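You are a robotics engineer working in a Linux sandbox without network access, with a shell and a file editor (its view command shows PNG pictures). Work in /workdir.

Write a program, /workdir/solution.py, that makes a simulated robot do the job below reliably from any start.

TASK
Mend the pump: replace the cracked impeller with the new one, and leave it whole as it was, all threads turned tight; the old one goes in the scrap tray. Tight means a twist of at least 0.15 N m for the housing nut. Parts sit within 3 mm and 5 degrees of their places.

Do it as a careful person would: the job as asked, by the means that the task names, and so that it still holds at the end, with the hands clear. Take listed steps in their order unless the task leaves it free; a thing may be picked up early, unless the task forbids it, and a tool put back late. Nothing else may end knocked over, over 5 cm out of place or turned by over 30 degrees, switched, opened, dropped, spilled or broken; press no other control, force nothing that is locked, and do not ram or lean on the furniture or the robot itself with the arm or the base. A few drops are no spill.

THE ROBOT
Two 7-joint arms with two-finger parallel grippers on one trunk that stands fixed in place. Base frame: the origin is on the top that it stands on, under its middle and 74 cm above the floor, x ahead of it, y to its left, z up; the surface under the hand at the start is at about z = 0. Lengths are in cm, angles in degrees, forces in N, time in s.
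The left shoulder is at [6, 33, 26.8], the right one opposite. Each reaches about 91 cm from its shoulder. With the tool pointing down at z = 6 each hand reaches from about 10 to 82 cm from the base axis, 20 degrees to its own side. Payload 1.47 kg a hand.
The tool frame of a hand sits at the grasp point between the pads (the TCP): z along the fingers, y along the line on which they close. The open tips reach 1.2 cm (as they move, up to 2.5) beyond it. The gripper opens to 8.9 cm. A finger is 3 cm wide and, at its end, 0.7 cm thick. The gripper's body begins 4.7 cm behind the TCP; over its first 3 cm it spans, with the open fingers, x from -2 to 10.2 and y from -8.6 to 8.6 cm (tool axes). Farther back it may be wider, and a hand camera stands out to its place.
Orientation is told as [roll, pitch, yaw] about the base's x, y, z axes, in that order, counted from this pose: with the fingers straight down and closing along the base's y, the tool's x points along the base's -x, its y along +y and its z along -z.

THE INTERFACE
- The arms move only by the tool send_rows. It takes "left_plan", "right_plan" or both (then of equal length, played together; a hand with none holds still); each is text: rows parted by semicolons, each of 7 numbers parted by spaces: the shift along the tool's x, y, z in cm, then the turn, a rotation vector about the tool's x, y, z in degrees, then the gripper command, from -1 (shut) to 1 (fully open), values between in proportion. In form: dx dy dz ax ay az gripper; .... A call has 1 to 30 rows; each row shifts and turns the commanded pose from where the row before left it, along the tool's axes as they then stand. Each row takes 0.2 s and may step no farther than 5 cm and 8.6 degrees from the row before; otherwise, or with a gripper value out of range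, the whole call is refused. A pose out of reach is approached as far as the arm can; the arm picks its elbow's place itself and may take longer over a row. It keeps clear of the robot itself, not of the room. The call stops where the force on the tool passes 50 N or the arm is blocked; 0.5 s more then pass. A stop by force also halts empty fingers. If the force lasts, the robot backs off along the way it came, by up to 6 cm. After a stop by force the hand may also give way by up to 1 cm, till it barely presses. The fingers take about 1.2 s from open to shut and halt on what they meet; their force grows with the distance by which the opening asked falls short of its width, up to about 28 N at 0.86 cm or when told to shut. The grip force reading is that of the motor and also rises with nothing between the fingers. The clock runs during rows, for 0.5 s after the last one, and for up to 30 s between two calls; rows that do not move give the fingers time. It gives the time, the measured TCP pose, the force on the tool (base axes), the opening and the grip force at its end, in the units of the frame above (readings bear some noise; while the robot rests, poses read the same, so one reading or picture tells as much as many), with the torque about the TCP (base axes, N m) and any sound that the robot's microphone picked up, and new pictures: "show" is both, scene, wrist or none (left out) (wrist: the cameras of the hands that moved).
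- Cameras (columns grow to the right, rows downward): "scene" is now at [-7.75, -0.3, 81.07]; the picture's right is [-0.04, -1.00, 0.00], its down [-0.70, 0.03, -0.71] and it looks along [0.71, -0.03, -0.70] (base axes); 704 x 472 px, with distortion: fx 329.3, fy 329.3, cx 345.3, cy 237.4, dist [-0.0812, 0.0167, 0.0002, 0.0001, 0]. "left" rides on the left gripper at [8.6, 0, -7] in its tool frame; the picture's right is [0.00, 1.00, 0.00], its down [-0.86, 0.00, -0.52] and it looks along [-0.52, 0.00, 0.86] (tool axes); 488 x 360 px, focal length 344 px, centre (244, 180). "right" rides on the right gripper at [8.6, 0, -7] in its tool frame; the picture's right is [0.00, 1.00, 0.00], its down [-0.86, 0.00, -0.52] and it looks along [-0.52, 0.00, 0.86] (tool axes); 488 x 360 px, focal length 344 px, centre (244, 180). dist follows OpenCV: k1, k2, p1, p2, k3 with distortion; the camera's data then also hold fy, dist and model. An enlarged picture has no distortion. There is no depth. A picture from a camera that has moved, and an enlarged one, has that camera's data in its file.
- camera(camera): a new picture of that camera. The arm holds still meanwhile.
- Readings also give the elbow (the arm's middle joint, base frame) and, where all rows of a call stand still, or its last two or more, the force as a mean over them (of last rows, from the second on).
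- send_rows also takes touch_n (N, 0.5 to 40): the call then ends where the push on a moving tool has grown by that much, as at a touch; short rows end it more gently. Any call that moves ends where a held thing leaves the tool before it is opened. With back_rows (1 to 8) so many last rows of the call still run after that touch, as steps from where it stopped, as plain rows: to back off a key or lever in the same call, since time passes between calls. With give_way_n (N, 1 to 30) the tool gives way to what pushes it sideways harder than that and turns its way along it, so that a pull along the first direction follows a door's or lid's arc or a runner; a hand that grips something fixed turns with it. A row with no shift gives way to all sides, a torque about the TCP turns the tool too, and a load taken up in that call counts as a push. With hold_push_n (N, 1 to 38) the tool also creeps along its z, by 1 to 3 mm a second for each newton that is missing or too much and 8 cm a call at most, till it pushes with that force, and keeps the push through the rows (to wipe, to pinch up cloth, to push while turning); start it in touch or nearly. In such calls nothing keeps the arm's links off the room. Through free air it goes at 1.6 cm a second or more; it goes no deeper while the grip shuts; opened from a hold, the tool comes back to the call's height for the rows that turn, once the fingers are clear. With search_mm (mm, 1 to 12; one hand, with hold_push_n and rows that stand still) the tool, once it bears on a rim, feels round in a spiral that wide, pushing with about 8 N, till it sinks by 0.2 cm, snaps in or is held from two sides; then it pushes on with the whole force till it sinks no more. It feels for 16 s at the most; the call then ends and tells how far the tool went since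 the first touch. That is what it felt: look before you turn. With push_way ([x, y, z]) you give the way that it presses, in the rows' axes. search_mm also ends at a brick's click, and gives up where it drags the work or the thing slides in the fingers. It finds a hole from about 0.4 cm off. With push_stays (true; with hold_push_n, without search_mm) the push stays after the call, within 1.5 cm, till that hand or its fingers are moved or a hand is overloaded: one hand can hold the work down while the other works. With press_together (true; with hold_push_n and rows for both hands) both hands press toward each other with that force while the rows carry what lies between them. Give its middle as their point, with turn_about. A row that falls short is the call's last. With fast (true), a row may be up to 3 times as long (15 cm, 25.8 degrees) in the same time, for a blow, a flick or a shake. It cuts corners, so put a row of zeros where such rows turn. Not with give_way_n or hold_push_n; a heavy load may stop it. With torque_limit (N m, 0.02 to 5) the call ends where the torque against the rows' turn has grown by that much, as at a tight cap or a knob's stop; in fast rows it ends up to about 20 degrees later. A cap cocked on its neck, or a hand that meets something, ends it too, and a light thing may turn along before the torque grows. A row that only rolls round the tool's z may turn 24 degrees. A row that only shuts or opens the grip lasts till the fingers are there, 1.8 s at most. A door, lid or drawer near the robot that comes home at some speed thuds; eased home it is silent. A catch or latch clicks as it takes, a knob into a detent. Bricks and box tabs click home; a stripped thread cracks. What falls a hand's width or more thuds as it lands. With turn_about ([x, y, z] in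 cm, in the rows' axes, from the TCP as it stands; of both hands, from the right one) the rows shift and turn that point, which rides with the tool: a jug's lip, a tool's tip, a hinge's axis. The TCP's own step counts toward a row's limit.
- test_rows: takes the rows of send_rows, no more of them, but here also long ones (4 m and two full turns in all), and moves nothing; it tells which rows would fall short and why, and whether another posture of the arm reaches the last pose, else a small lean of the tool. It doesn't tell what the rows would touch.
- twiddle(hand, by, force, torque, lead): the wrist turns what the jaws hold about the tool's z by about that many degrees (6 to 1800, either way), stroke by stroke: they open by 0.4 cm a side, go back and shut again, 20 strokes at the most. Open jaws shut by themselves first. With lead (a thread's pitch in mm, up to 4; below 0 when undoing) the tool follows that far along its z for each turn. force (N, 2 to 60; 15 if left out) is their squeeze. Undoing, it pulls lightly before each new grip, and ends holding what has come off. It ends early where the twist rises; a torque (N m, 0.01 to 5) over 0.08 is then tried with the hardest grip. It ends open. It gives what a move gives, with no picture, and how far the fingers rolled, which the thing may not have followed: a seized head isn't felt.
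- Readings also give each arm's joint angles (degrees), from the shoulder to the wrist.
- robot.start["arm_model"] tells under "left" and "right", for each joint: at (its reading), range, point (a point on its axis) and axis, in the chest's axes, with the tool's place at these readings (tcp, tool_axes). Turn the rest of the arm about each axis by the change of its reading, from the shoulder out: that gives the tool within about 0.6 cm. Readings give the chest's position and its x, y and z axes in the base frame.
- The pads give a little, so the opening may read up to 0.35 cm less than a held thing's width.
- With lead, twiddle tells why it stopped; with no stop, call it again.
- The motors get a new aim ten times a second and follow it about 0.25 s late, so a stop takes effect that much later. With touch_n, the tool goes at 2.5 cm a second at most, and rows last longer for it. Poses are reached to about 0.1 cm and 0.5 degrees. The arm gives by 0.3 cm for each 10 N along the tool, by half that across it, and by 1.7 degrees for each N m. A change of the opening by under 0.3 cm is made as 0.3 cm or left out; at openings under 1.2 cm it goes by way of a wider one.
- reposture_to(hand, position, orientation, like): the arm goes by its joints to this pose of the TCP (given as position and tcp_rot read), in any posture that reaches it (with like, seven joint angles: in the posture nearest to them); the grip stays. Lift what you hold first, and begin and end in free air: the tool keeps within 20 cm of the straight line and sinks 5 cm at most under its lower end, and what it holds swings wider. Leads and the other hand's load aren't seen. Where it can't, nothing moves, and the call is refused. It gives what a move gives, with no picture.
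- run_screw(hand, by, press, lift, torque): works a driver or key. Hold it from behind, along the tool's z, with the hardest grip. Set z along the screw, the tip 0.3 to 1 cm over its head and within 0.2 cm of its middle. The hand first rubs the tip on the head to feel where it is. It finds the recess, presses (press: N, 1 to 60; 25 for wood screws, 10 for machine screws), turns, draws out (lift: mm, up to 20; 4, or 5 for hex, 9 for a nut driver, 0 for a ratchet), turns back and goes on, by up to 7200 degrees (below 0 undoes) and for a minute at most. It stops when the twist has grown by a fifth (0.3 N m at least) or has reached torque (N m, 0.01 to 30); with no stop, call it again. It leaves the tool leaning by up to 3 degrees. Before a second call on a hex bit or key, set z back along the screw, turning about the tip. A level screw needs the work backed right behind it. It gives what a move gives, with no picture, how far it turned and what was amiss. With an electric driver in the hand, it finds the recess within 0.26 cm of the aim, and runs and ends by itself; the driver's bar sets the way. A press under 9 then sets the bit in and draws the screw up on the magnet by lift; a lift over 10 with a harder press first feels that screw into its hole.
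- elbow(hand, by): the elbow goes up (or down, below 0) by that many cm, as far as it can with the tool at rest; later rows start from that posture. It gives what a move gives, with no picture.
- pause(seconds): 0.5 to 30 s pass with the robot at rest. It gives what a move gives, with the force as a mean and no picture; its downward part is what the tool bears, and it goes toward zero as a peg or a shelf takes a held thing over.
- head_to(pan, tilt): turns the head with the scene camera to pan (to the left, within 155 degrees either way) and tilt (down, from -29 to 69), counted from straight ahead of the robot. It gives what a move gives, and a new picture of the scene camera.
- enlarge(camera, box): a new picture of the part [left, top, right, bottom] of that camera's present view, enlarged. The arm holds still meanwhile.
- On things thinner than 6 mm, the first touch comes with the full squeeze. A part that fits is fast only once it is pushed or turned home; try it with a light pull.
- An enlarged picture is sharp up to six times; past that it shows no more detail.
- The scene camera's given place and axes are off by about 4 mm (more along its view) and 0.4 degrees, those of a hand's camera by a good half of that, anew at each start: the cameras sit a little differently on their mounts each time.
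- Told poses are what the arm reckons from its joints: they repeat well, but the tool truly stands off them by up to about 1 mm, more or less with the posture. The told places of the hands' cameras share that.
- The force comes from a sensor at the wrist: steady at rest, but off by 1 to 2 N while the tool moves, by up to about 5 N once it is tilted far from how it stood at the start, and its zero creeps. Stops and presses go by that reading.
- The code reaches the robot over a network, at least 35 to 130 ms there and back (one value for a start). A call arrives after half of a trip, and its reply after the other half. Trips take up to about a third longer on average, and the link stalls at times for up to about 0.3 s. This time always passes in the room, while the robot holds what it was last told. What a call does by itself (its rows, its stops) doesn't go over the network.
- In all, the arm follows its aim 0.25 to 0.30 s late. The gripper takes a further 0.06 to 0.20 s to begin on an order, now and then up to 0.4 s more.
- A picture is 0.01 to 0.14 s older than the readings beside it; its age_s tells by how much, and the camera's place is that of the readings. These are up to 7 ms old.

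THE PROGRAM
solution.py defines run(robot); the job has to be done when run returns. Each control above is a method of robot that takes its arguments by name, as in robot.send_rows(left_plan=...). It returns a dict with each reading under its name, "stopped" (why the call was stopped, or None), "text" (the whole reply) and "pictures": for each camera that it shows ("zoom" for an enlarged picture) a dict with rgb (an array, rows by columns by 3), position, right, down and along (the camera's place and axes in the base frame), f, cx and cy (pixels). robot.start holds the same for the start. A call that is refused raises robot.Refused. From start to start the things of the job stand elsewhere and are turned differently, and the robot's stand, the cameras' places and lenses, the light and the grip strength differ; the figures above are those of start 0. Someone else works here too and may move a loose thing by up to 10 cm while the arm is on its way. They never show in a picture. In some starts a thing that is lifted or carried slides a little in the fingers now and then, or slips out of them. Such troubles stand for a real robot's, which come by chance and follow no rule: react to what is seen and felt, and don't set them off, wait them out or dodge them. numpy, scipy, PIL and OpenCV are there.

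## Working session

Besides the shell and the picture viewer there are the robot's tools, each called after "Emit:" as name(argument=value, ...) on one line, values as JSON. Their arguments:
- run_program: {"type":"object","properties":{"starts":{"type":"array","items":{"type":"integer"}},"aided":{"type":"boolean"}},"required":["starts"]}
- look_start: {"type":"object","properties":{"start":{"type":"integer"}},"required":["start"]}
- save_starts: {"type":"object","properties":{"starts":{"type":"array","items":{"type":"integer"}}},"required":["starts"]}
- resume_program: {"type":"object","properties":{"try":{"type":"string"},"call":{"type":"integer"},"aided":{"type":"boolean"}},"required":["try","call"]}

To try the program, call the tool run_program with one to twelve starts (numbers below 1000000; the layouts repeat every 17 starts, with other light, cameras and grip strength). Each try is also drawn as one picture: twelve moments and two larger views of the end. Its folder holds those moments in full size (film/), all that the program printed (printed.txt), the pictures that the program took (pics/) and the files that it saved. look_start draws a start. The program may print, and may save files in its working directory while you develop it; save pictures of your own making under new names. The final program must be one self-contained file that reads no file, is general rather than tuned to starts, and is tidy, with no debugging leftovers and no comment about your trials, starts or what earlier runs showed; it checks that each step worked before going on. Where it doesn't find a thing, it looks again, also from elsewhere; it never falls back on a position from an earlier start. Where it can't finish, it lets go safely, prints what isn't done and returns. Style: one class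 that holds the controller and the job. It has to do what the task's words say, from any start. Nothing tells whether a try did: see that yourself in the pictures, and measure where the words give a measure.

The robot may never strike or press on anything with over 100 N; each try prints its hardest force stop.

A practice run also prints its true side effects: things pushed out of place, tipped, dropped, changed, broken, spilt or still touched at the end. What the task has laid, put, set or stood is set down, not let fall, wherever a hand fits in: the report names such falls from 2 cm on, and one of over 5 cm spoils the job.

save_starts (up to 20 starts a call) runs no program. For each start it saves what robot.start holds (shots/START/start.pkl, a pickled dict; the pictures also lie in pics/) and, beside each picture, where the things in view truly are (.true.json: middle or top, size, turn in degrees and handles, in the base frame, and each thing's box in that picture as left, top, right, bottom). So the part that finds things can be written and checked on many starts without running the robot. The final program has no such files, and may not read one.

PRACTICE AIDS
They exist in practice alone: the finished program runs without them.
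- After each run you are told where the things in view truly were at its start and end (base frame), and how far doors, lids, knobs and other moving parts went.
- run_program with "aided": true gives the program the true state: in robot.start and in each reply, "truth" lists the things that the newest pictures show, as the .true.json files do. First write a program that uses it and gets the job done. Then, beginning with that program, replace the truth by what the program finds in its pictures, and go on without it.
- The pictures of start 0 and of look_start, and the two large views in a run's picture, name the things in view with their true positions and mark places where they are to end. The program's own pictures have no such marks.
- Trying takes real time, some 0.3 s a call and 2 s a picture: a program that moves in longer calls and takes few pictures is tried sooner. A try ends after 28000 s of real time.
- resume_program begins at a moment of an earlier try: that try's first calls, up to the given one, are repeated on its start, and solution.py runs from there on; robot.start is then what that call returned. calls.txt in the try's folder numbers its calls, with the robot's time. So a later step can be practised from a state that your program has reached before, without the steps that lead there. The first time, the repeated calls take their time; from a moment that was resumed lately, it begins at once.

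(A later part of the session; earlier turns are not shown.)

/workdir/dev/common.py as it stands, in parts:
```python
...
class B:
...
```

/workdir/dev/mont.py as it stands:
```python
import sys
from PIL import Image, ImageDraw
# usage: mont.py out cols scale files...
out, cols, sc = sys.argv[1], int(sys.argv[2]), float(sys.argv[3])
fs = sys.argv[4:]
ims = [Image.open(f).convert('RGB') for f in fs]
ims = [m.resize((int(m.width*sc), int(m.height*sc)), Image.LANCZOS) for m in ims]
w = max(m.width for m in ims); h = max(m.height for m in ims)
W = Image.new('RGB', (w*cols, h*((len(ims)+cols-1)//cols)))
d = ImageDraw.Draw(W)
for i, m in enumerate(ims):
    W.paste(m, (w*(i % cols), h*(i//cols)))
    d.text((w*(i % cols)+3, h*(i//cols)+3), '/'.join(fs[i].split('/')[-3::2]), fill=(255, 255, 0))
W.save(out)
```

```bash
cd /workdir; cut -c1-220 runs/004_start9/printed.txt | grep -v "^left_\|^chest\|^head" | head -120; tail -4 runs/004_start9/calls.txt; python3 dev/mont.py /tmp/a.png 4 1 $(ls runs/004_start9/pics/*right*.png | tail -n +2)
```

```text
go left [30 35 35] -> [30.0, 34.94, 34.97] [-0.1, -0.2, 0.0] [55.8, -60.6, -30.2, 132.4, -26.7, 102.8, -146.7] [0.0, -0.3, -0.1]
go right [ 33 -24  12] -> [32.98, -23.99, 12.01] [0.1, 0.1, 0.0] [43.2, -30.5, -26.6, 161.7, -17.8, 47.4, -147.9] [-0.2, 0.4, 0.4]
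0 0 0 0 0 0 1 | 4.8 [32.99, -23.96, 12.05] [0.0, 0.0, 0.0] [-0.1, 0.4, 0.3] 8.88 0.0 None
0 0 0 0 0 0 1;0 0 0 0 0 0 1;0 0 0 0 0 0 1 | 6.0 [32.99, -23.96, 12.05] [0.0, 0.0, 0.0] [-0.1, 0.3, 0.3] 8.88 0.1 None
[32.99, -23.96, 12.05] [0.0, 0.0, 0.0]
0.03 0 0 0 0 0 1 | 9.5 [32.99, -23.96, 12.05] [0.0, 0.0, 0.0] [-0.2, 0.4, 0.3] 8.88 0.1 None
0.03 0 0 0 0 0 1 | 10.4 [32.99, -23.96, 12.05] [0.0, 0.0, 0.0] [-0.1, 0.3, 0.3] 8.88 0.0 None
0.03 0 0 0 0 0 1 | 11.3 [32.89, -23.96, 12.06] [0.0, 0.0, 0.0] [-0.1, 0.2, 0.0] 8.88 0.1 None
0.03 0 0 0 0 0 1 | 12.2 [32.89, -23.96, 12.06] [0.0, 0.0, 0.0] [0.0, 0.2, 0.0] 8.88 0.1 None
0 0.05 0 0 0 0 1 | 13.0 [32.89, -23.96, 12.06] [0.0, 0.0, 0.0] [-0.1, 0.3, 0.0] 8.88 0.1 None
0 0.05 0 0 0 0 1 | 13.9 [32.9, -23.85, 12.05] [0.0, 0.0, 0.0] [-0.1, 0.1, 0.3] 8.88 0.0 None
0 0.05 0 0 0 0 1 | 14.8 [32.9, -23.86, 12.05] [0.0, 0.0, 0.0] [-0.1, 0.1, 0.3] 8.88 0.0 None
0 0.05 0 0 0 0 1 | 15.6 [32.89, -23.76, 12.04] [0.0, 0.0, 0.0] [0.0, 0.1, 0.1] 8.88 0.1 None
0 0 0 0.2 0 0 1 | 16.5 [32.89, -23.77, 12.04] [0.0, 0.0, 0.0] [0.0, 0.2, 0.2] 8.88 0.0 None
0 0 0 0.2 0 0 1 | 17.4 [32.89, -23.75, 12.04] [-0.5, 0.0, 0.0] [0.1, 0.0, 0.2] 8.88 0.1 None
0 0 0 0.2 0 0 1 | 18.3 [32.89, -23.76, 12.03] [-0.5, 0.0, 0.0] [0.0, 0.0, 0.2] 8.88 0.0 None
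4 0 0 0 0 0 1 | 19.2 [28.93, -23.77, 12.02] [-0.5, -0.2, -0.1] [-0.1, 0.2, 0.1] 8.88 0.1 None
0 0 0 0 0 0 1 | 20.1 [28.97, -23.77, 12.04] [-0.5, 0.0, 0.0] [0.0, 0.3, 0.1] 8.88 0.0 None
-4 0 0 0 0 0 1 | 20.9 [32.91, -23.8, 12.03] [-0.5, 0.2, 0.0] [0.1, 0.1, 0.1] 8.88 0.0 None
0 0 0 0 0 0 1 | 21.8 [32.91, -23.8, 12.03] [-0.5, 0.0, 0.0] [-0.1, 0.2, 0.2] 8.88 0.1 None
go right [ 33.  -24.    4.5] -> [32.93, -23.95, 4.52] [-0.1, 0.0, 0.0] [45.9, -14.2, -31.3, 166.0, -16.6, 27.2, -149.8] [-0.6, 0.6, -0.1]
grip 8.88 0.0
0 0 0.15 0 0 0 1.000000;0 0 0.15 0 0 0 1.000000;0  | 28.2 [32.97, -23.96, 2.19] [-0.1, 0.0, -0.1] [0.0, -0.1, 1.3] 8.88 0.0 stopped in row 18 (right hand): the force on the tool changed by as much as was asked; the comma
0 0 0 0 0 0 1.000000;0 0 0 0 0 0 1.000000 | 29.2 [32.97, -23.96, 2.19] [-0.1, -0.1, -0.1] [-0.1, -0.1, 1.0] 8.88 0.1 None
go right [ 33.  -24.    4.5] -> [32.98, -23.98, 4.49] [-0.1, 0.1, -0.1] [46.0, -14.0, -31.5, 165.9, -16.2, 27.1, -150.2] [0.1, -0.1, -0.1]
grip 6.67 0.1
0 0 0.15 0 0 0 0.500000;0 0 0.15 0 0 0 0.500000;0  | 34.6 [32.99, -24.05, 2.88] [0.0, 0.1, -0.1] [-0.1, 0.0, 1.2] 6.67 0.2 stopped in row 12 (right hand): the force on the tool changed by as much as was asked; the comman
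0 0 0 0 0 0 0.500000;0 0 0 0 0 0 0.500000 | 35.7 [33.0, -24.04, 2.89] [0.0, 0.1, -0.1] [-0.4, -0.1, 0.8] 6.67 0.1 None
go right [ 33.  -24.    4.5] -> [33.06, -24.06, 4.49] [0.0, 0.1, -0.1] [46.0, -14.0, -31.6, 165.8, -16.0, 27.1, -150.5] [-0.1, 0.3, 0.2]
grip 5.28 0.1
0 0 0.15 0 0 0 0.200000;0 0 0.15 0 0 0 0.200000;0  | 40.7 [33.02, -23.93, 3.17] [0.0, 0.1, -0.1] [-0.5, 0.0, 2.0] 5.28 0.0 stopped in row 11 (right hand): the force on the tool changed by as much as was asked; the comman
0 0 0 0 0 0 0.200000;0 0 0 0 0 0 0.200000 | 41.8 [33.01, -23.94, 3.18] [0.0, 0.1, -0.1] [-0.4, 0.1, 0.8] 5.28 0.1 None
go right [ 33.  -24.    4.5] -> [33.03, -24.09, 4.51] [0.1, -0.1, 0.3] [45.8, -14.2, -31.7, 166.0, -16.2, 27.0, -150.8] [-0.1, 0.2, 0.5]
grip 3.6 0.1
0 0 0.15 0 0 0 -0.200000;0 0 0.15 0 0 0 -0.200000; | 46.6 [32.99, -24.03, 3.39] [0.1, 0.0, 0.3] [-0.4, 0.4, 1.3] 3.6 0.1 stopped in row 10 (right hand): the force on the tool changed by as much as was asked; the commande
0 0 0 0 0 0 -0.200000;0 0 0 0 0 0 -0.200000 | 47.6 [32.99, -24.03, 3.4] [0.1, 0.0, 0.3] [-0.6, 0.3, 1.0] 3.6 0.1 None
go right [ 33.  -24.    4.5] -> [33.05, -23.96, 4.51] [0.1, -0.1, 0.3] [46.0, -14.0, -31.5, 165.9, -16.0, 26.9, -150.7] [-0.3, 0.3, 0.2]
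grip 2.21 0.1
0 0 0.15 0 0 0 -0.500000;0 0 0.15 0 0 0 -0.500000; | 52.2 [32.98, -23.99, 3.46] [0.1, 0.0, -0.2] [-0.3, 0.3, 1.0] 2.21 0.1 stopped in row 9 (right hand): the force on the tool changed by as much as was asked; the command
0 0 0 0 0 0 -0.500000;0 0 0 0 0 0 -0.500000 | 53.3 [32.98, -23.99, 3.47] [0.1, 0.0, -0.2] [-0.5, 0.2, 0.9] 2.21 0.0 None
go right [ 33.  -24.    4.5] -> [33.08, -24.0, 4.53] [0.1, -0.1, 0.3] [45.9, -14.0, -31.5, 165.9, -16.0, 26.9, -150.8] [0.0, 0.4, 0.5]
grip 0.0 22.8
0 0 0.15 0 0 0 -1.000000;0 0 0.15 0 0 0 -1.000000; | 58.2 [33.03, -23.99, 3.37] [-0.2, 0.0, 0.3] [-0.5, 0.1, 1.2] 0.0 22.8 stopped in row 10 (right hand): the force on the tool changed by as much as was asked; the comman
0 0 0 0 0 0 -1.000000;0 0 0 0 0 0 -1.000000 | 59.3 [33.03, -23.99, 3.37] [-0.1, 0.0, 0.3] [-0.6, 0.1, 0.8] 0.0 22.9 None
clock: 59.3
right_position: [33.03, -23.99, 3.37]
right_tcp_rot: [-0.1, 0.0, 0.3]
right_wrist_force: [-0.6, 0.1, 0.8]
right_mean force: [-0.52, 0.15, 0.81]
right_wrist_torque: [-0.02, -0.01, 0.0]
right_width: 0.0
right_gripper_force: 22.9
right_joint angles: [47.0, -10.7, -32.1, 166.1, -14.6, 23.7, -151.6]
right_elbow: [7.3, -35.71, 56.4]
right joints allow a turn about the tool's z of: [340.0, -60.0]
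go right [ 33 -24  20] -> [32.91, -24.02, 20.01] [0.2, -0.3, -0.3] [43.1, -39.7, -22.3, 153.5, -15.6, 64.5, -147.3] [0.0, 0.2, 0.6]
go right [28.7 -9.  20. ] -> [28.76, -9.08, 19.99] [-0.1, 0.0, 0.2] [55.4, -26.1, -8.3, 146.4, -4.3, 59.5, -130.1] [0.0, 0.2, 0.4]
go right [28.7 -9.  13.7] -> [28.58, -8.94, 13.67] [-0.2, 0.1, 0.2] [55.5, -19.6, -8.8, 152.6, -4.1, 47.1, -130.1] [-0.2, 0.3, 0.6]
right hand would fall short: row 1 (row 1: the arm is stretched; short by 15.2 cm and 0.0 degrees; no clear posture reaches the last pose from here)
clock: 138.7
right_position: [28.67, -8.94, 13.98]
right_tcp_rot: [-0.7, 0.3, 30.3]
right_wrist_force: [0.1, 0.3, 0.5]
right_mean force: [0.06, 0.35, 0.47]
right_wrist_torque: [-0.06, 0.01, 0.0]
right_width: 3.46
right_gripper_force: 0.0
right_joint angles: [53.9, -19.6, -6.9, 152.0, -3.9, 48.0, -160.3]
right_elbow: [3.59, -37.3, 56.2]
fingers rolled: -930.0
strokes: 6
['stopped', 'text', 'clock', 'left_position', 'left_tcp_rot', 'left_wrist_force', 'left_mean force', 'left_wrist_torque', 'left_width', 'left_gripper_force', 'left_joint angles', 'left_elbow', 'right_position', 'right_tc
[{'name': 'impeller', 'centre': [26.0, 14.8, 2.0], 'size': [5.0, 5.0, 2.2], 'yaw': 132.0, 'tilt': 0, 'foot_top_z': [0.9, 3.1]}, {'name': 'pump housing', 'centre': [32.1, -5.0, 9.9], 'size': [9.8, 8.7, 4.8], 'yaw': -90.0,
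47 65.9 s send_rows
48 66.1 s test_rows
49 138.7 s twiddle
50 138.9 s camera
```

View /tmp/a.png

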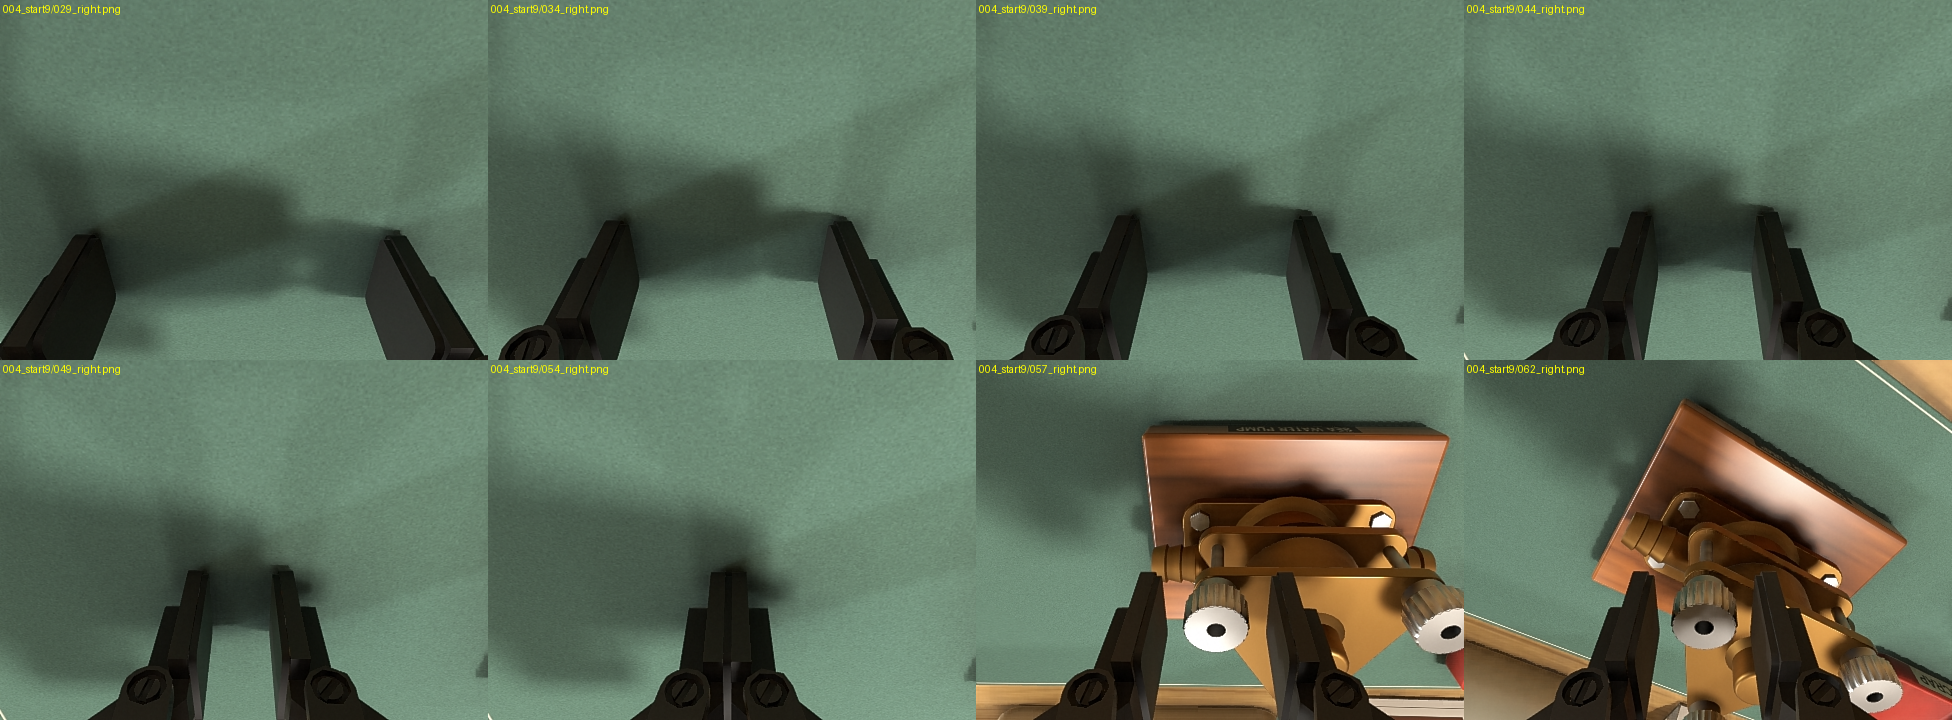

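```bash
cd /workdir; grep "stopped in row" runs/004_start9/printed.txt | head -1; cat >> dev/common.py <<'EOF'
def brief(r, h):
    skip = ('left_', 'right_', 'chest', 'head', 'clock')
    extra = [l for l in r['text'].split('\n') if not l.startswith(skip)]
    print(r['clock'], r[h+'_position'], r[h+'_tcp_rot'], 'F', r[h+'_wrist_force'], 'T', r[h+'_wrist_torque'], 'w', r[h+'_width'], r[h+'_gripper_force'], 'j7', r[h+'_joint angles'][6], '|', r['stopped'], extra)
def tr(r, *names):
    for t in r.get('truth', []):
        if any(n in t['name'] for n in names) and 'centre' in t: print('   T', t['name'], t['centre'], t.get('size'), t.get('yaw'), t.get('tilt'), t.get('foot_top_z'))
EOF
cat > dev/e3.py <<'EOF'
def run(robot):
    b = B(robot)
    h = 'right'
    t = robot.test_rows(right_plan='-60 0 0 0 0 0 1'); print(t)
    t = robot.test_rows(right_plan='-1 0 0 0 0 0 1'); print(t)
    for i in range(5):
        r = b.last = robot.twiddle(hand=h, by=-1800, lead=-1.0, force=20)
        brief(r, h)
        tr(robot.camera(camera='right'), 'nut')
        if r[h+'_width'] < 2.6: break
EOF
cat dev/common.py dev/e3.py > solution.py
```

```text
0 0 0.15 0 0 0 1.000000;0 0 0.15 0 0 0 1.000000;0  | 28.2 [32.97, -23.96, 2.19] [-0.1, 0.0, -0.1] [0.0, -0.1, 1.3] 8.88 0.0 stopped in row 18 (right hand): the force on the tool changed by as much as was asked; the commanded pose now lies on the row's line, as far along as the tool got
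```

Emit:
resume_program(try="004_start9", call=50, aided=true)

```text
start 9: the program ran to its end; ended at 242 s after 6 calls; force stops 0; side effects: seapump nut2 is still touched; picture: runs/005_start9/film.png
truly, at the start (base frame, cm): impeller middle [26.0, 14.8, 2.0], turned 132.0 degrees; pump housing middle [32.2, -5.0, 9.9], turned -90.0 degrees; housing nut middle [35.6, -5.0, 11.5], turned -90.0 degrees; housing nut middle [28.7, -1.0, 11.5], turned -90.0 degrees; housing nut middle [28.7, -9.0, 11.5], turned -90.0 degrees; scrap tray top [39.0, 16.5, 1.3], turned -90.0 degrees; water pump leaflet middle [60.0, 21.0, 13.3], turned -92.0 degrees; scrap tray middle [39.0, 16.5, 2.3], turned -90.0 degrees; water pump body middle [31.0, -5.0, 6.4], turned -90.0 degrees; water pump kit board middle [33.0, -5.0, 0.5], turned -90.0 degrees; striped t-shirt middle [61.8, -18.0, 3.9], its own corners (two of the hem, then the upper outer ends) [[69.9, -18.5, 0.6], [62.3, -20.3, 0.5], [60.2, -8.2, 0.5], [67.9, -25.3, 0.7]], the middle of its top edge [52.8, -12.7, 0.5], 17% lying open; white washing basket middle [62.7, -17.0, 4.5], turned -90.0 degrees
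truly, at the end (base frame, cm): impeller middle [26.0, 14.8, 2.0], turned 132.0 degrees; pump housing middle [32.1, -5.0, 9.9], turned -90.0 degrees; housing nut middle [35.6, -5.0, 11.5], turned -90.0 degrees; housing nut middle [28.7, -1.0, 11.5], turned -90.0 degrees; housing nut middle [28.7, -9.0, 12.7], turned -22.0 degrees; scrap tray top [39.0, 16.5, 1.3], turned -90.0 degrees; water pump body middle [31.0, -5.0, 6.4], turned -90.0 degrees; water pump kit board middle [33.0, -5.0, 0.5], turned -90.0 degrees; scrap tray middle [39.0, 16.5, 2.3], turned -90.0 degrees; striped t-shirt middle [61.8, -18.0, 3.9], its own corners (two of the hem, then the upper outer ends) [[69.9, -18.5, 0.6], [62.3, -20.3, 0.5], [60.2, -8.2, 0.5], [67.9, -25.3, 0.7]], the middle of its top edge [52.8, -12.7, 0.5], 17% lying open; white washing basket middle [62.7, -17.0, 4.5], turned -90.0 degrees; water pump leaflet middle [60.0, 21.0, 13.3], turned -92.0 degrees
': [0.9, 3.1]}, {'name': 'pump housing', 'centre': [32.1, -5.0, 9.9], 'size': [9.8, 8.7, 4.8], 'yaw': -90.0, 'tilt': 0, 'foot_top_z': [7.5, 12.3]}, {'name': 'housing nut', 'centre': [35.6, -5.0, 11.5], 'size': [2.3, 2.3, 1.9], 'yaw': -90.0, 'tilt': 0, 'foot_top_z': [10.6, 12.5]}, {'name': 'housing nut', 'centre': [28.7, -1.0, 11.5], 'size': [2.3, 2.3, 1.9], 'yaw': -90.0, 'tilt': 0, 'foot_top_z': [10.6, 12.5]}, {'name': 'housing nut', 'centre': [28.7, -9.0, 11.8], 'size': [2.3, 2.3, 1.9], 'yaw': 120.0, 'tilt': 0, 'foot_top_z': [10.9, 12.8]}, {'name': 'scrap tray', 'top': [39.0, 16.5, 1.3], 'size': [12.4, 10.4], 'yaw': -90.0}, {'name': 'water pump body', 'centre': [31.0, -5.0, 6.4], 'size': [16.0, 13.0, 10.9], 'yaw': -90.0, 'tilt': 0, 'foot_top_z': [0.9, 11.8]}, {'name': 'water pump kit board', 'centre': [33.0, -5.0, 0.5],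 'size': [62.0, 30.0, 0.9], 'yaw': -90.0, 'tilt': 0, 'foot_top_z': [0.0, 0.9]}, {'name': 'scrap tray', 'centre': [39.0, 16.5, 2.3], 'size': [13.0, 11.0, 2.8], 'yaw': -90.0, 'tilt': 0, 'foot_top_z': [0.9, 3.7]}, {'name': 'striped t-shirt', 'centre': [61.8, -18.0, 3.9], 'corners': [[52.5, -11.2, 1.4], [58.0, -26.5, 1.4], [72.7, -24.8, 0.8], [64.7, -8.0, 1.0]], 'top_z': 13.1, 'own_corners': [[69.9, -18.5, 0.6], [62.3, -20.3, 0.5], [60.2, -8.2, 0.5], [67.9, -25.3, 0.7]], 'lies_open': 0.17, 'neck': [52.8, -12.7, 0.5]}, {'name': 'white washing basket', 'centre': [62.7, -17.0, 4.5], 'size': [29.0, 21.5, 9.0], 'yaw': -90.0, 'tilt': 0, 'foot_top_z': [0.0, 9.0]}, {'name': 'water pump leaflet', 'centre': [60.0, 21.0, 13.3], 'size': [42.0, 19.3, 26.5], 'yaw': -92.0, 'tilt': 0, 'foot_top_z': [0.0, 26.5]}], 'pictures': {}}
211.0 [28.68, -8.96, 14.21] [-0.1, -0.4, 30.2] F [0.1, -0.2, 0.5] T [0.03, 0.02, 0.0] w 3.46 0.0 j7 -160.7 | None ['fingers rolled: -900.0', 'strokes: 6']
   T housing nut [35.6, -5.0, 11.5] [2.3, 2.3, 1.9] -90.0 0 [10.6, 12.5]
   T housing nut [28.7, -1.0, 11.5] [2.3, 2.3, 1.9] -90.0 0 [10.6, 12.5]
   T housing nut [28.7, -9.0, 12.1] [2.3, 2.3, 1.9] -62.0 0 [11.1, 13.0]
241.8 [28.66, -8.99, 14.79] [-0.2, 0.0, 70.4] F [-0.2, -0.1, 0.0] T [0.02, -0.02, 0.0] w 2.28 28.5 j7 -172.1 | it has come off its thread and is still held ['fingers rolled: -400.0', 'strokes: 3', 'stopped: it has come off its thread and is still held']
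   T housing nut [35.6, -5.0, 11.5] [2.3, 2.3, 1.9] -90.0 0 [10.6, 12.5]
   T housing nut [28.7, -1.0, 11.5] [2.3, 2.3, 1.9] -90.0 0 [10.6, 12.5]
   T housing nut [28.7, -9.0, 12.7] [2.3, 2.3, 1.9] -22.0 0 [11.7, 13.6]
```

```bash
cd /workdir; ls runs; cat runs/005*/printed.txt | cut -c1-600
```

```text
002_start1
003_start9
004_start9
005_start9
{'stopped': None, 'text': 'right hand would fall short: row 1 (row 1: joint 7 at its end (1 is at the shoulder); short by 21.1 cm and 0.0 degrees; no clear posture reaches the last pose from here)', 'right hand would fall short': 'row 1 (row 1: joint 7 at its end (1 is at the shoulder); short by 21.1 cm and 0.0 degrees; no clear posture reaches the last pose from here)', 'truth': [{'name': 'impeller', 'centre': [26.0, 14.8, 2.0], 'size': [5.0, 5.0, 2.2], 'yaw': 132.0, 'tilt': 0, 'foot_top_z': [0.9, 3.1]}, {'name': 'pump housing', 'centre': [32.1, -5.0, 9.9], 'size': [9.8, 8.7, 4.8], 'yaw': -90
{'stopped': None, 'text': 'every row is in reach', 'every row is in reach': '', 'truth': [{'name': 'impeller', 'centre': [26.0, 14.8, 2.0], 'size': [5.0, 5.0, 2.2], 'yaw': 132.0, 'tilt': 0, 'foot_top_z': [0.9, 3.1]}, {'name': 'pump housing', 'centre': [32.1, -5.0, 9.9], 'size': [9.8, 8.7, 4.8], 'yaw': -90.0, 'tilt': 0, 'foot_top_z': [7.5, 12.3]}, {'name': 'housing nut', 'centre': [35.6, -5.0, 11.5], 'size': [2.3, 2.3, 1.9], 'yaw': -90.0, 'tilt': 0, 'foot_top_z': [10.6, 12.5]}, {'name': 'housing nut', 'centre': [28.7, -1.0, 11.5], 'size': [2.3, 2.3, 1.9], 'yaw': -90.0, 'tilt': 0, 'foot_top_z': 
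211.0 [28.68, -8.96, 14.21] [-0.1, -0.4, 30.2] F [0.1, -0.2, 0.5] T [0.03, 0.02, 0.0] w 3.46 0.0 j7 -160.7 | None ['fingers rolled: -900.0', 'strokes: 6']
   T housing nut [35.6, -5.0, 11.5] [2.3, 2.3, 1.9] -90.0 0 [10.6, 12.5]
   T housing nut [28.7, -1.0, 11.5] [2.3, 2.3, 1.9] -90.0 0 [10.6, 12.5]
   T housing nut [28.7, -9.0, 12.1] [2.3, 2.3, 1.9] -62.0 0 [11.1, 13.0]
241.8 [28.66, -8.99, 14.79] [-0.2, 0.0, 70.4] F [-0.2, -0.1, 0.0] T [0.02, -0.02, 0.0] w 2.28 28.5 j7 -172.1 | it has come off its thread and is still held ['fingers rolled: -400.0', 'strokes: 3', 'stopped: it has come off its thread and is still held']
   T housing nut [35.6, -5.0, 11.5] [2.3, 2.3, 1.9] -90.0 0 [10.6, 12.5]
   T housing nut [28.7, -1.0, 11.5] [2.3, 2.3, 1.9] -90.0 0 [10.6, 12.5]
   T housing nut [28.7, -9.0, 12.7] [2.3, 2.3, 1.9] -22.0 0 [11.7, 13.6]
```

```bash
cd /workdir; tail -3 runs/005_start9/calls.txt; cat > dev/ctl.py <<'EOF'
import numpy as np, cv2, time
from scipy.spatial.transform import Rotation
DOWN = np.diag([-1., 1., -1.])
UP = np.array([0, 0, 1.])
def turn(v): return Rotation.from_rotvec(v, degrees=True).as_matrix()
def tool_axes(yaw, lean=(0, 0)): return turn([lean[0], lean[1], 0]) @ turn([0, 0, yaw]) @ DOWN
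def tip(w): return float(np.interp(w, [0, 2.2, 3.6, 5.3, 6.7, 8.9], [2.47, 2.56, 2.49, 2.27, 1.98, 1.29]))
class C:
    def __init__(s, robot, yaws=None):
        s.robot = robot; s.state = robot.start; s.aim = {}; s.jaw = {}
        for h in ('left', 'right'):
            s.aim[h] = s.measured(h, (yaws or {}).get(h, 0))
            s.jaw[h] = -1 if s.state[h+'_gripper_force'] > 10 else s.state[h+'_width']/4.445-1
    def measured(s, h, near):
        R = Rotation.from_euler('xyz', s.state[h+'_tcp_rot'], degrees=True).as_matrix()
        ax = np.cross(UP, R[:, 2]); n = np.linalg.norm(ax)
        lean = ax/max(n, 1e-9)*np.degrees(np.arctan2(n, R[2, 2]))
        Y = turn(lean).T @ R
        yaw = np.degrees(np.arctan2(Y[1, 0], Y[0, 0]))
        return np.array([*s.state[h+'_position'], near + (yaw-near+180) % 360 - 180, lean[0], lean[1]])
    def sync(s, h, near=None): s.aim[h] = s.measured(h, s.aim[h][3] if near is None else near)
    def row(s, a, b, g):
        Ra, Rb = tool_axes(a[3], a[4:]), tool_axes(b[3], b[4:])
        v = [*(Ra.T @ (b[:3]-a[:3])), *Rotation.from_matrix(Ra.T @ Rb).as_rotvec(degrees=True), g]
        return ' '.join('%.4f' % x for x in v)
    def line(s, a, b, step=4.8, ang=8.3):
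        d = b-a
        n = int(max(1, np.ceil(np.linalg.norm(d[:3])/step), np.ceil(np.linalg.norm(d[3:])/ang)))
        return [a + d*(i+1)/n for i in range(n)]
    def send(s, h, poses, **k):
        for i in range(0, len(poses), 30):
            part = [s.aim[h]] + poses[i:i+30]
            s.state = s.robot.send_rows(**{h+'_plan': ';'.join(s.row(a, b, s.jaw[h]) for a, b in zip(part, part[1:]))}, **k)
            s.aim[h] = part[-1].copy()
            if s.state['stopped'] or 'hold_push_n' in k or 'give_way_n' in k:
                if s.state['stopped']:
                    s.sync(h); return False
                s.sync(h)
        return True
    def move(s, h, *way, step=4.8, width=None, **k):
        if width is not None: s.jaw[h] = width/4.445-1
        poses = []; a = s.aim[h]
        for w in way:
            w = np.array(list(w)+[0]*(6-len(w)), float); poses += s.line(a, w, step); a = w
        ok = s.send(h, poses, **k)
        brief(s.state, h, 'move %s' % np.round(a, 2))
        return ok
    def exact(s, h, p, **k):
        p = np.array(list(p)+[0]*(6-len(p)), float)
        u = np.array([0, 0, .26, 0, 0, 0])
        s.move(h, p+2*u, p+u, p+u); s.sync(h)
        s.move(h, p, p, **k)
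    def grip(s, h, width):
        s.jaw[h] = max(-1, width/4.445-1)
        s.send(h, [s.aim[h]]); brief(s.state, h, 'grip')
        return s.state[h+'_width']
    def roll(s, h, by, **k):
        b = s.aim[h] + [0, 0, 0, by, 0, 0]
        ok = s.send(h, s.line(s.aim[h], b, ang=23.9), **k); brief(s.state, h, 'roll %d' % by)
        return ok
    def twiddle(s, h, **k):
        j = s.state[h+'_joint angles'][6]
        s.state = s.robot.twiddle(hand=h, **k); brief(s.state, h, 'twiddle')
        dj = s.state[h+'_joint angles'][6]-j
        s.sync(h, s.aim[h][3] + (dj if h == 'left' else -dj))
        s.jaw[h] = -1 if s.state[h+'_gripper_force'] > 5 else s.state[h+'_width']/4.445-1
        return s.state
    def zoom(s, h, P, r):
        p = s.measured(h, 0); R = tool_axes(p[3], p[4:])
        d = R.T @ (np.array(P)-p[:3]) - [8.6, 0, -7]
        z = d @ [-0.5162, 0, 0.8565]
        u = 244+344.3*d[1]/z; v = 180+344.3*(d @ [-0.8565, 0, -0.5162])/z; k = 344.3*r/z
        u = np.clip(u, k*1.355, 488-k*1.355); v = np.clip(v, k, 360-k)
        return s.robot.enlarge(camera=h, box=[int(u-k*1.355), int(v-k), int(u+k*1.355), int(v+k)])
def brief(r, h, tag=''):
    skip = ('left_', 'right_', 'chest', 'head', 'clock')
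    extra = [l for l in r['text'].split('\n') if not l.startswith(skip)]
    print(tag, '|', r['clock'], r[h+'_position'], r[h+'_tcp_rot'], 'F', r[h+'_wrist_force'], 'T', r[h+'_wrist_torque'], 'w', r[h+'_width'], r[h+'_gripper_force'], 'j7', r[h+'_joint angles'][6], '|', extra)
def tr(r, *names):
    for t in r.get('truth', []):
        if any(n in t['name'] for n in names) and 'centre' in t: print('   T', t['name'], t['centre'], t.get('size'), t.get('yaw'), t.get('tilt'), t.get('foot_top_z'))
EOF
cat > dev/e4.py <<'EOF'
def run(robot):
    c = C(robot, {'right': 70}); h = 'right'
    p = c.aim[h].copy()
    c.move(h, [28.7, -9, 17, p[3]], [28.7, -9, 17, 0])
    c.zoom(h, [28.7, -9, 15.5], 2)
    spots = [[26, -22], [33, -22], [40, -22]]
    def putdown(s):
        c.move(h, [*s, 17, c.aim[h][3]], [*s, 5, 0])
        c.move(h, [*s, 3, 0], step=.2, touch_n=2)
        c.grip(h, 3.6)
        tr(c.zoom(h, [*s, 2.5], 2), 'nut')
        c.move(h, [*s, 17, 0])
    putdown(spots[0])
    for k, n in enumerate([[28.7, -1.016], [35.6, -5]]):
        c.move(h, [*n, 17, -270], width=3.3)
        c.exact(h, [*n, 13.7, -270])
        z = 13.7
        for i in range(7):
            c.grip(h, 0)
            c.roll(h, 290)
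            z += 0.08
            c.grip(h, 3.1)
            tr(robot.camera(camera=h), 'nut') if i in (0, 6) else 0
            c.send(h, c.line(c.aim[h], np.array([*n, c.aim[h][2], -270 if i < 6 else -130, 0, 0]), ang=23.9) + [np.array([*n, z, -270 if i < 6 else -130, 0, 0])])
        r = c.twiddle(h, by=-900, lead=-1.0, force=20)
        c.move(h, [*n, 17, c.aim[h][3]])
        putdown(spots[k+1])
EOF
cat dev/ctl.py dev/e4.py > solution.py
```

```text
54 211.2 s camera
55 241.8 s twiddle
56 242.0 s camera
```

Emit:
resume_program(try="005_start9", call=56, aided=true)

```text
start 9: the program ran to its end; ended at 436 s after 89 calls; force stops 0; side effects: none; picture: runs/006_start9/film.png
truly, at the start (base frame, cm): impeller middle [26.0, 14.8, 2.0], turned 132.0 degrees; pump housing middle [32.2, -5.0, 9.9], turned -90.0 degrees; housing nut middle [35.6, -5.0, 11.5], turned -90.0 degrees; housing nut middle [28.7, -1.0, 11.5], turned -90.0 degrees; housing nut middle [28.7, -9.0, 11.5], turned -90.0 degrees; scrap tray top [39.0, 16.5, 1.3], turned -90.0 degrees; water pump leaflet middle [60.0, 21.0, 13.3], turned -92.0 degrees; scrap tray middle [39.0, 16.5, 2.3], turned -90.0 degrees; water pump body middle [31.0, -5.0, 6.4], turned -90.0 degrees; water pump kit board middle [33.0, -5.0, 0.5], turned -90.0 degrees; striped t-shirt middle [61.8, -18.0, 3.9], its own corners (two of the hem, then the upper outer ends) [[69.9, -18.5, 0.6], [62.3, -20.3, 0.5], [60.2, -8.2, 0.5], [67.9, -25.3, 0.7]], the middle of its top edge [52.8, -12.7, 0.5], 17% lying open; white washing basket middle [62.7, -17.0, 4.5], turned -90.0 degrees
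truly, at the end (base frame, cm): impeller middle [26.0, 14.8, 2.0], turned 132.0 degrees; pump housing middle [32.1, -5.0, 9.9], turned -90.0 degrees; housing nut middle [40.0, -22.1, 1.9], turned -83.0 degrees; housing nut middle [33.1, -22.0, 1.9], turned -77.0 degrees; housing nut middle [26.0, -22.0, 1.9], turned -93.0 degrees; scrap tray top [39.0, 16.5, 1.3], turned -90.0 degrees; water pump body middle [31.0, -5.0, 6.4], turned -90.0 degrees; water pump kit board middle [33.0, -5.0, 0.5], turned -90.0 degrees; striped t-shirt middle [61.8, -18.0, 3.9], its own corners (two of the hem, then the upper outer ends) [[69.9, -18.5, 0.6], [62.3, -20.3, 0.5], [60.2, -8.2, 0.5], [67.9, -25.3, 0.7]], the middle of its top edge [52.8, -12.7, 0.5], 17% lying open; white washing basket middle [62.7, -17.0, 4.5], turned -90.0 degrees; scrap tray middle [39.0, 16.5, 2.3], turned -90.0 degrees; water pump leaflet middle [60.0, 21.0, 13.3], turned -92.0 degrees
3.07 0.0 j7 -158.1 | ["right joints allow a turn about the tool's z of: [330.0, -10.0]"]
grip | 412.3 [35.55, -4.95, 14.2] [-0.1, 0.2, 90.4] F [2.1, -0.1, 0.3] T [0.01, -0.07, 0.01] w 2.28 28.3 j7 130.8 | ["right joints allow a turn about the tool's z of: [40.0, -300.0]"]
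roll 290 | 415.5 [35.61, -4.97, 14.28] [0.0, 0.1, 20.5] F [-0.8, -0.3, 2.9] T [-0.03, 0.03, -0.02] w 2.28 28.1 j7 -158.3 | ["right joints allow a turn about the tool's z of: [330.0, -10.0]"]
grip | 417.0 [35.61, -4.97, 14.16] [0.0, 0.1, 20.0] F [0.0, 0.1, 0.3] T [-0.01, 0.01, 0.01] w 3.17 0.1 j7 -157.8 | ["right joints allow a turn about the tool's z of: [330.0, -10.0]"]
   T housing nut [35.6, -5.0, 12.1] [2.3, 2.3, 1.9] 147.0 0 [11.2, 13.1]
   T housing nut [33.1, -22.0, 1.9] [2.3, 2.3, 1.9] -77.0 0 [0.9, 2.8]
   T housing nut [26.0, -22.0, 1.9] [2.3, 2.3, 1.9] -93.0 0 [0.9, 2.8]
twiddle | 428.3 [35.59, -4.97, 14.84] [-0.1, 0.1, 10.2] F [0.0, -0.1, 0.1] T [0.02, 0.0, 0.01] w 2.28 27.4 j7 -148.1 | ['fingers rolled: -140.0', 'strokes: 2', 'stopped: it has come off its thread and is still held']
move [35.6 -5.  17.  10.2  0.   0. ] | 429.1 [35.55, -5.02, 17.02] [-0.1, 0.1, 10.1] F [0.0, 0.0, 0.0] T [0.0, 0.01, 0.0] w 2.28 27.7 j7 -148.5 | ["right joints allow a turn about the tool's z of: [330.0, -20.0]"]
move [ 40. -22.   5.   0.   0.   0.] | 431.4 [40.07, -22.08, 4.98] [-0.1, 0.0, 0.0] F [-0.1, 0.0, 0.0] T [0.0, 0.0, 0.01] w 2.28 28.1 j7 -162.0 | ["right joints allow a turn about the tool's z of: [330.0, -10.0]"]
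move [ 40. -22.   3.   0.   0.   0.] | 433.5 [40.09, -22.01, 4.0] [-0.1, 0.0, 0.1] F [-0.3, -0.2, 1.1] T [0.04, -0.01, 0.01] w 2.28 28.4 j7 -162.0 | ["right joints allow a turn about the tool's z of: [330.0, -10.0]", "stopped in row 7 (right hand): the force on the tool changed by as much as was asked; the commanded pose now lies on the row's line, as far along as the tool got"]
grip | 434.8 [40.09, -22.01, 3.99] [-0.1, 0.0, 0.1] F [0.0, -0.2, 0.3] T [0.03, 0.0, 0.0] w 3.56 0.0 j7 -162.0 | ["right joints allow a turn about the tool's z of: [330.0, -10.0]"]
   T housing nut [40.0, -22.1, 1.9] [2.3, 2.3, 1.9] -83.0 0 [0.9, 2.8]
   T housing nut [33.1, -22.0, 1.9] [2.3, 2.3, 1.9] -77.0 0 [0.9, 2.8]
   T housing nut [26.0, -22.0, 1.9] [2.3, 2.3, 1.9] -93.0 0 [0.9, 2.8]
move [ 40. -22.  17.   0.   0.   0.] | 436.2 [39.98, -22.01, 17.01] [0.1, -0.2, 0.0] F [-0.1, -0.3, 0.9] T [0.05, -0.01, 0.0] w 3.56 0.0 j7 -161.8 | ["right joints allow a turn about the tool's z of: [360.0, -20.0]"]
```

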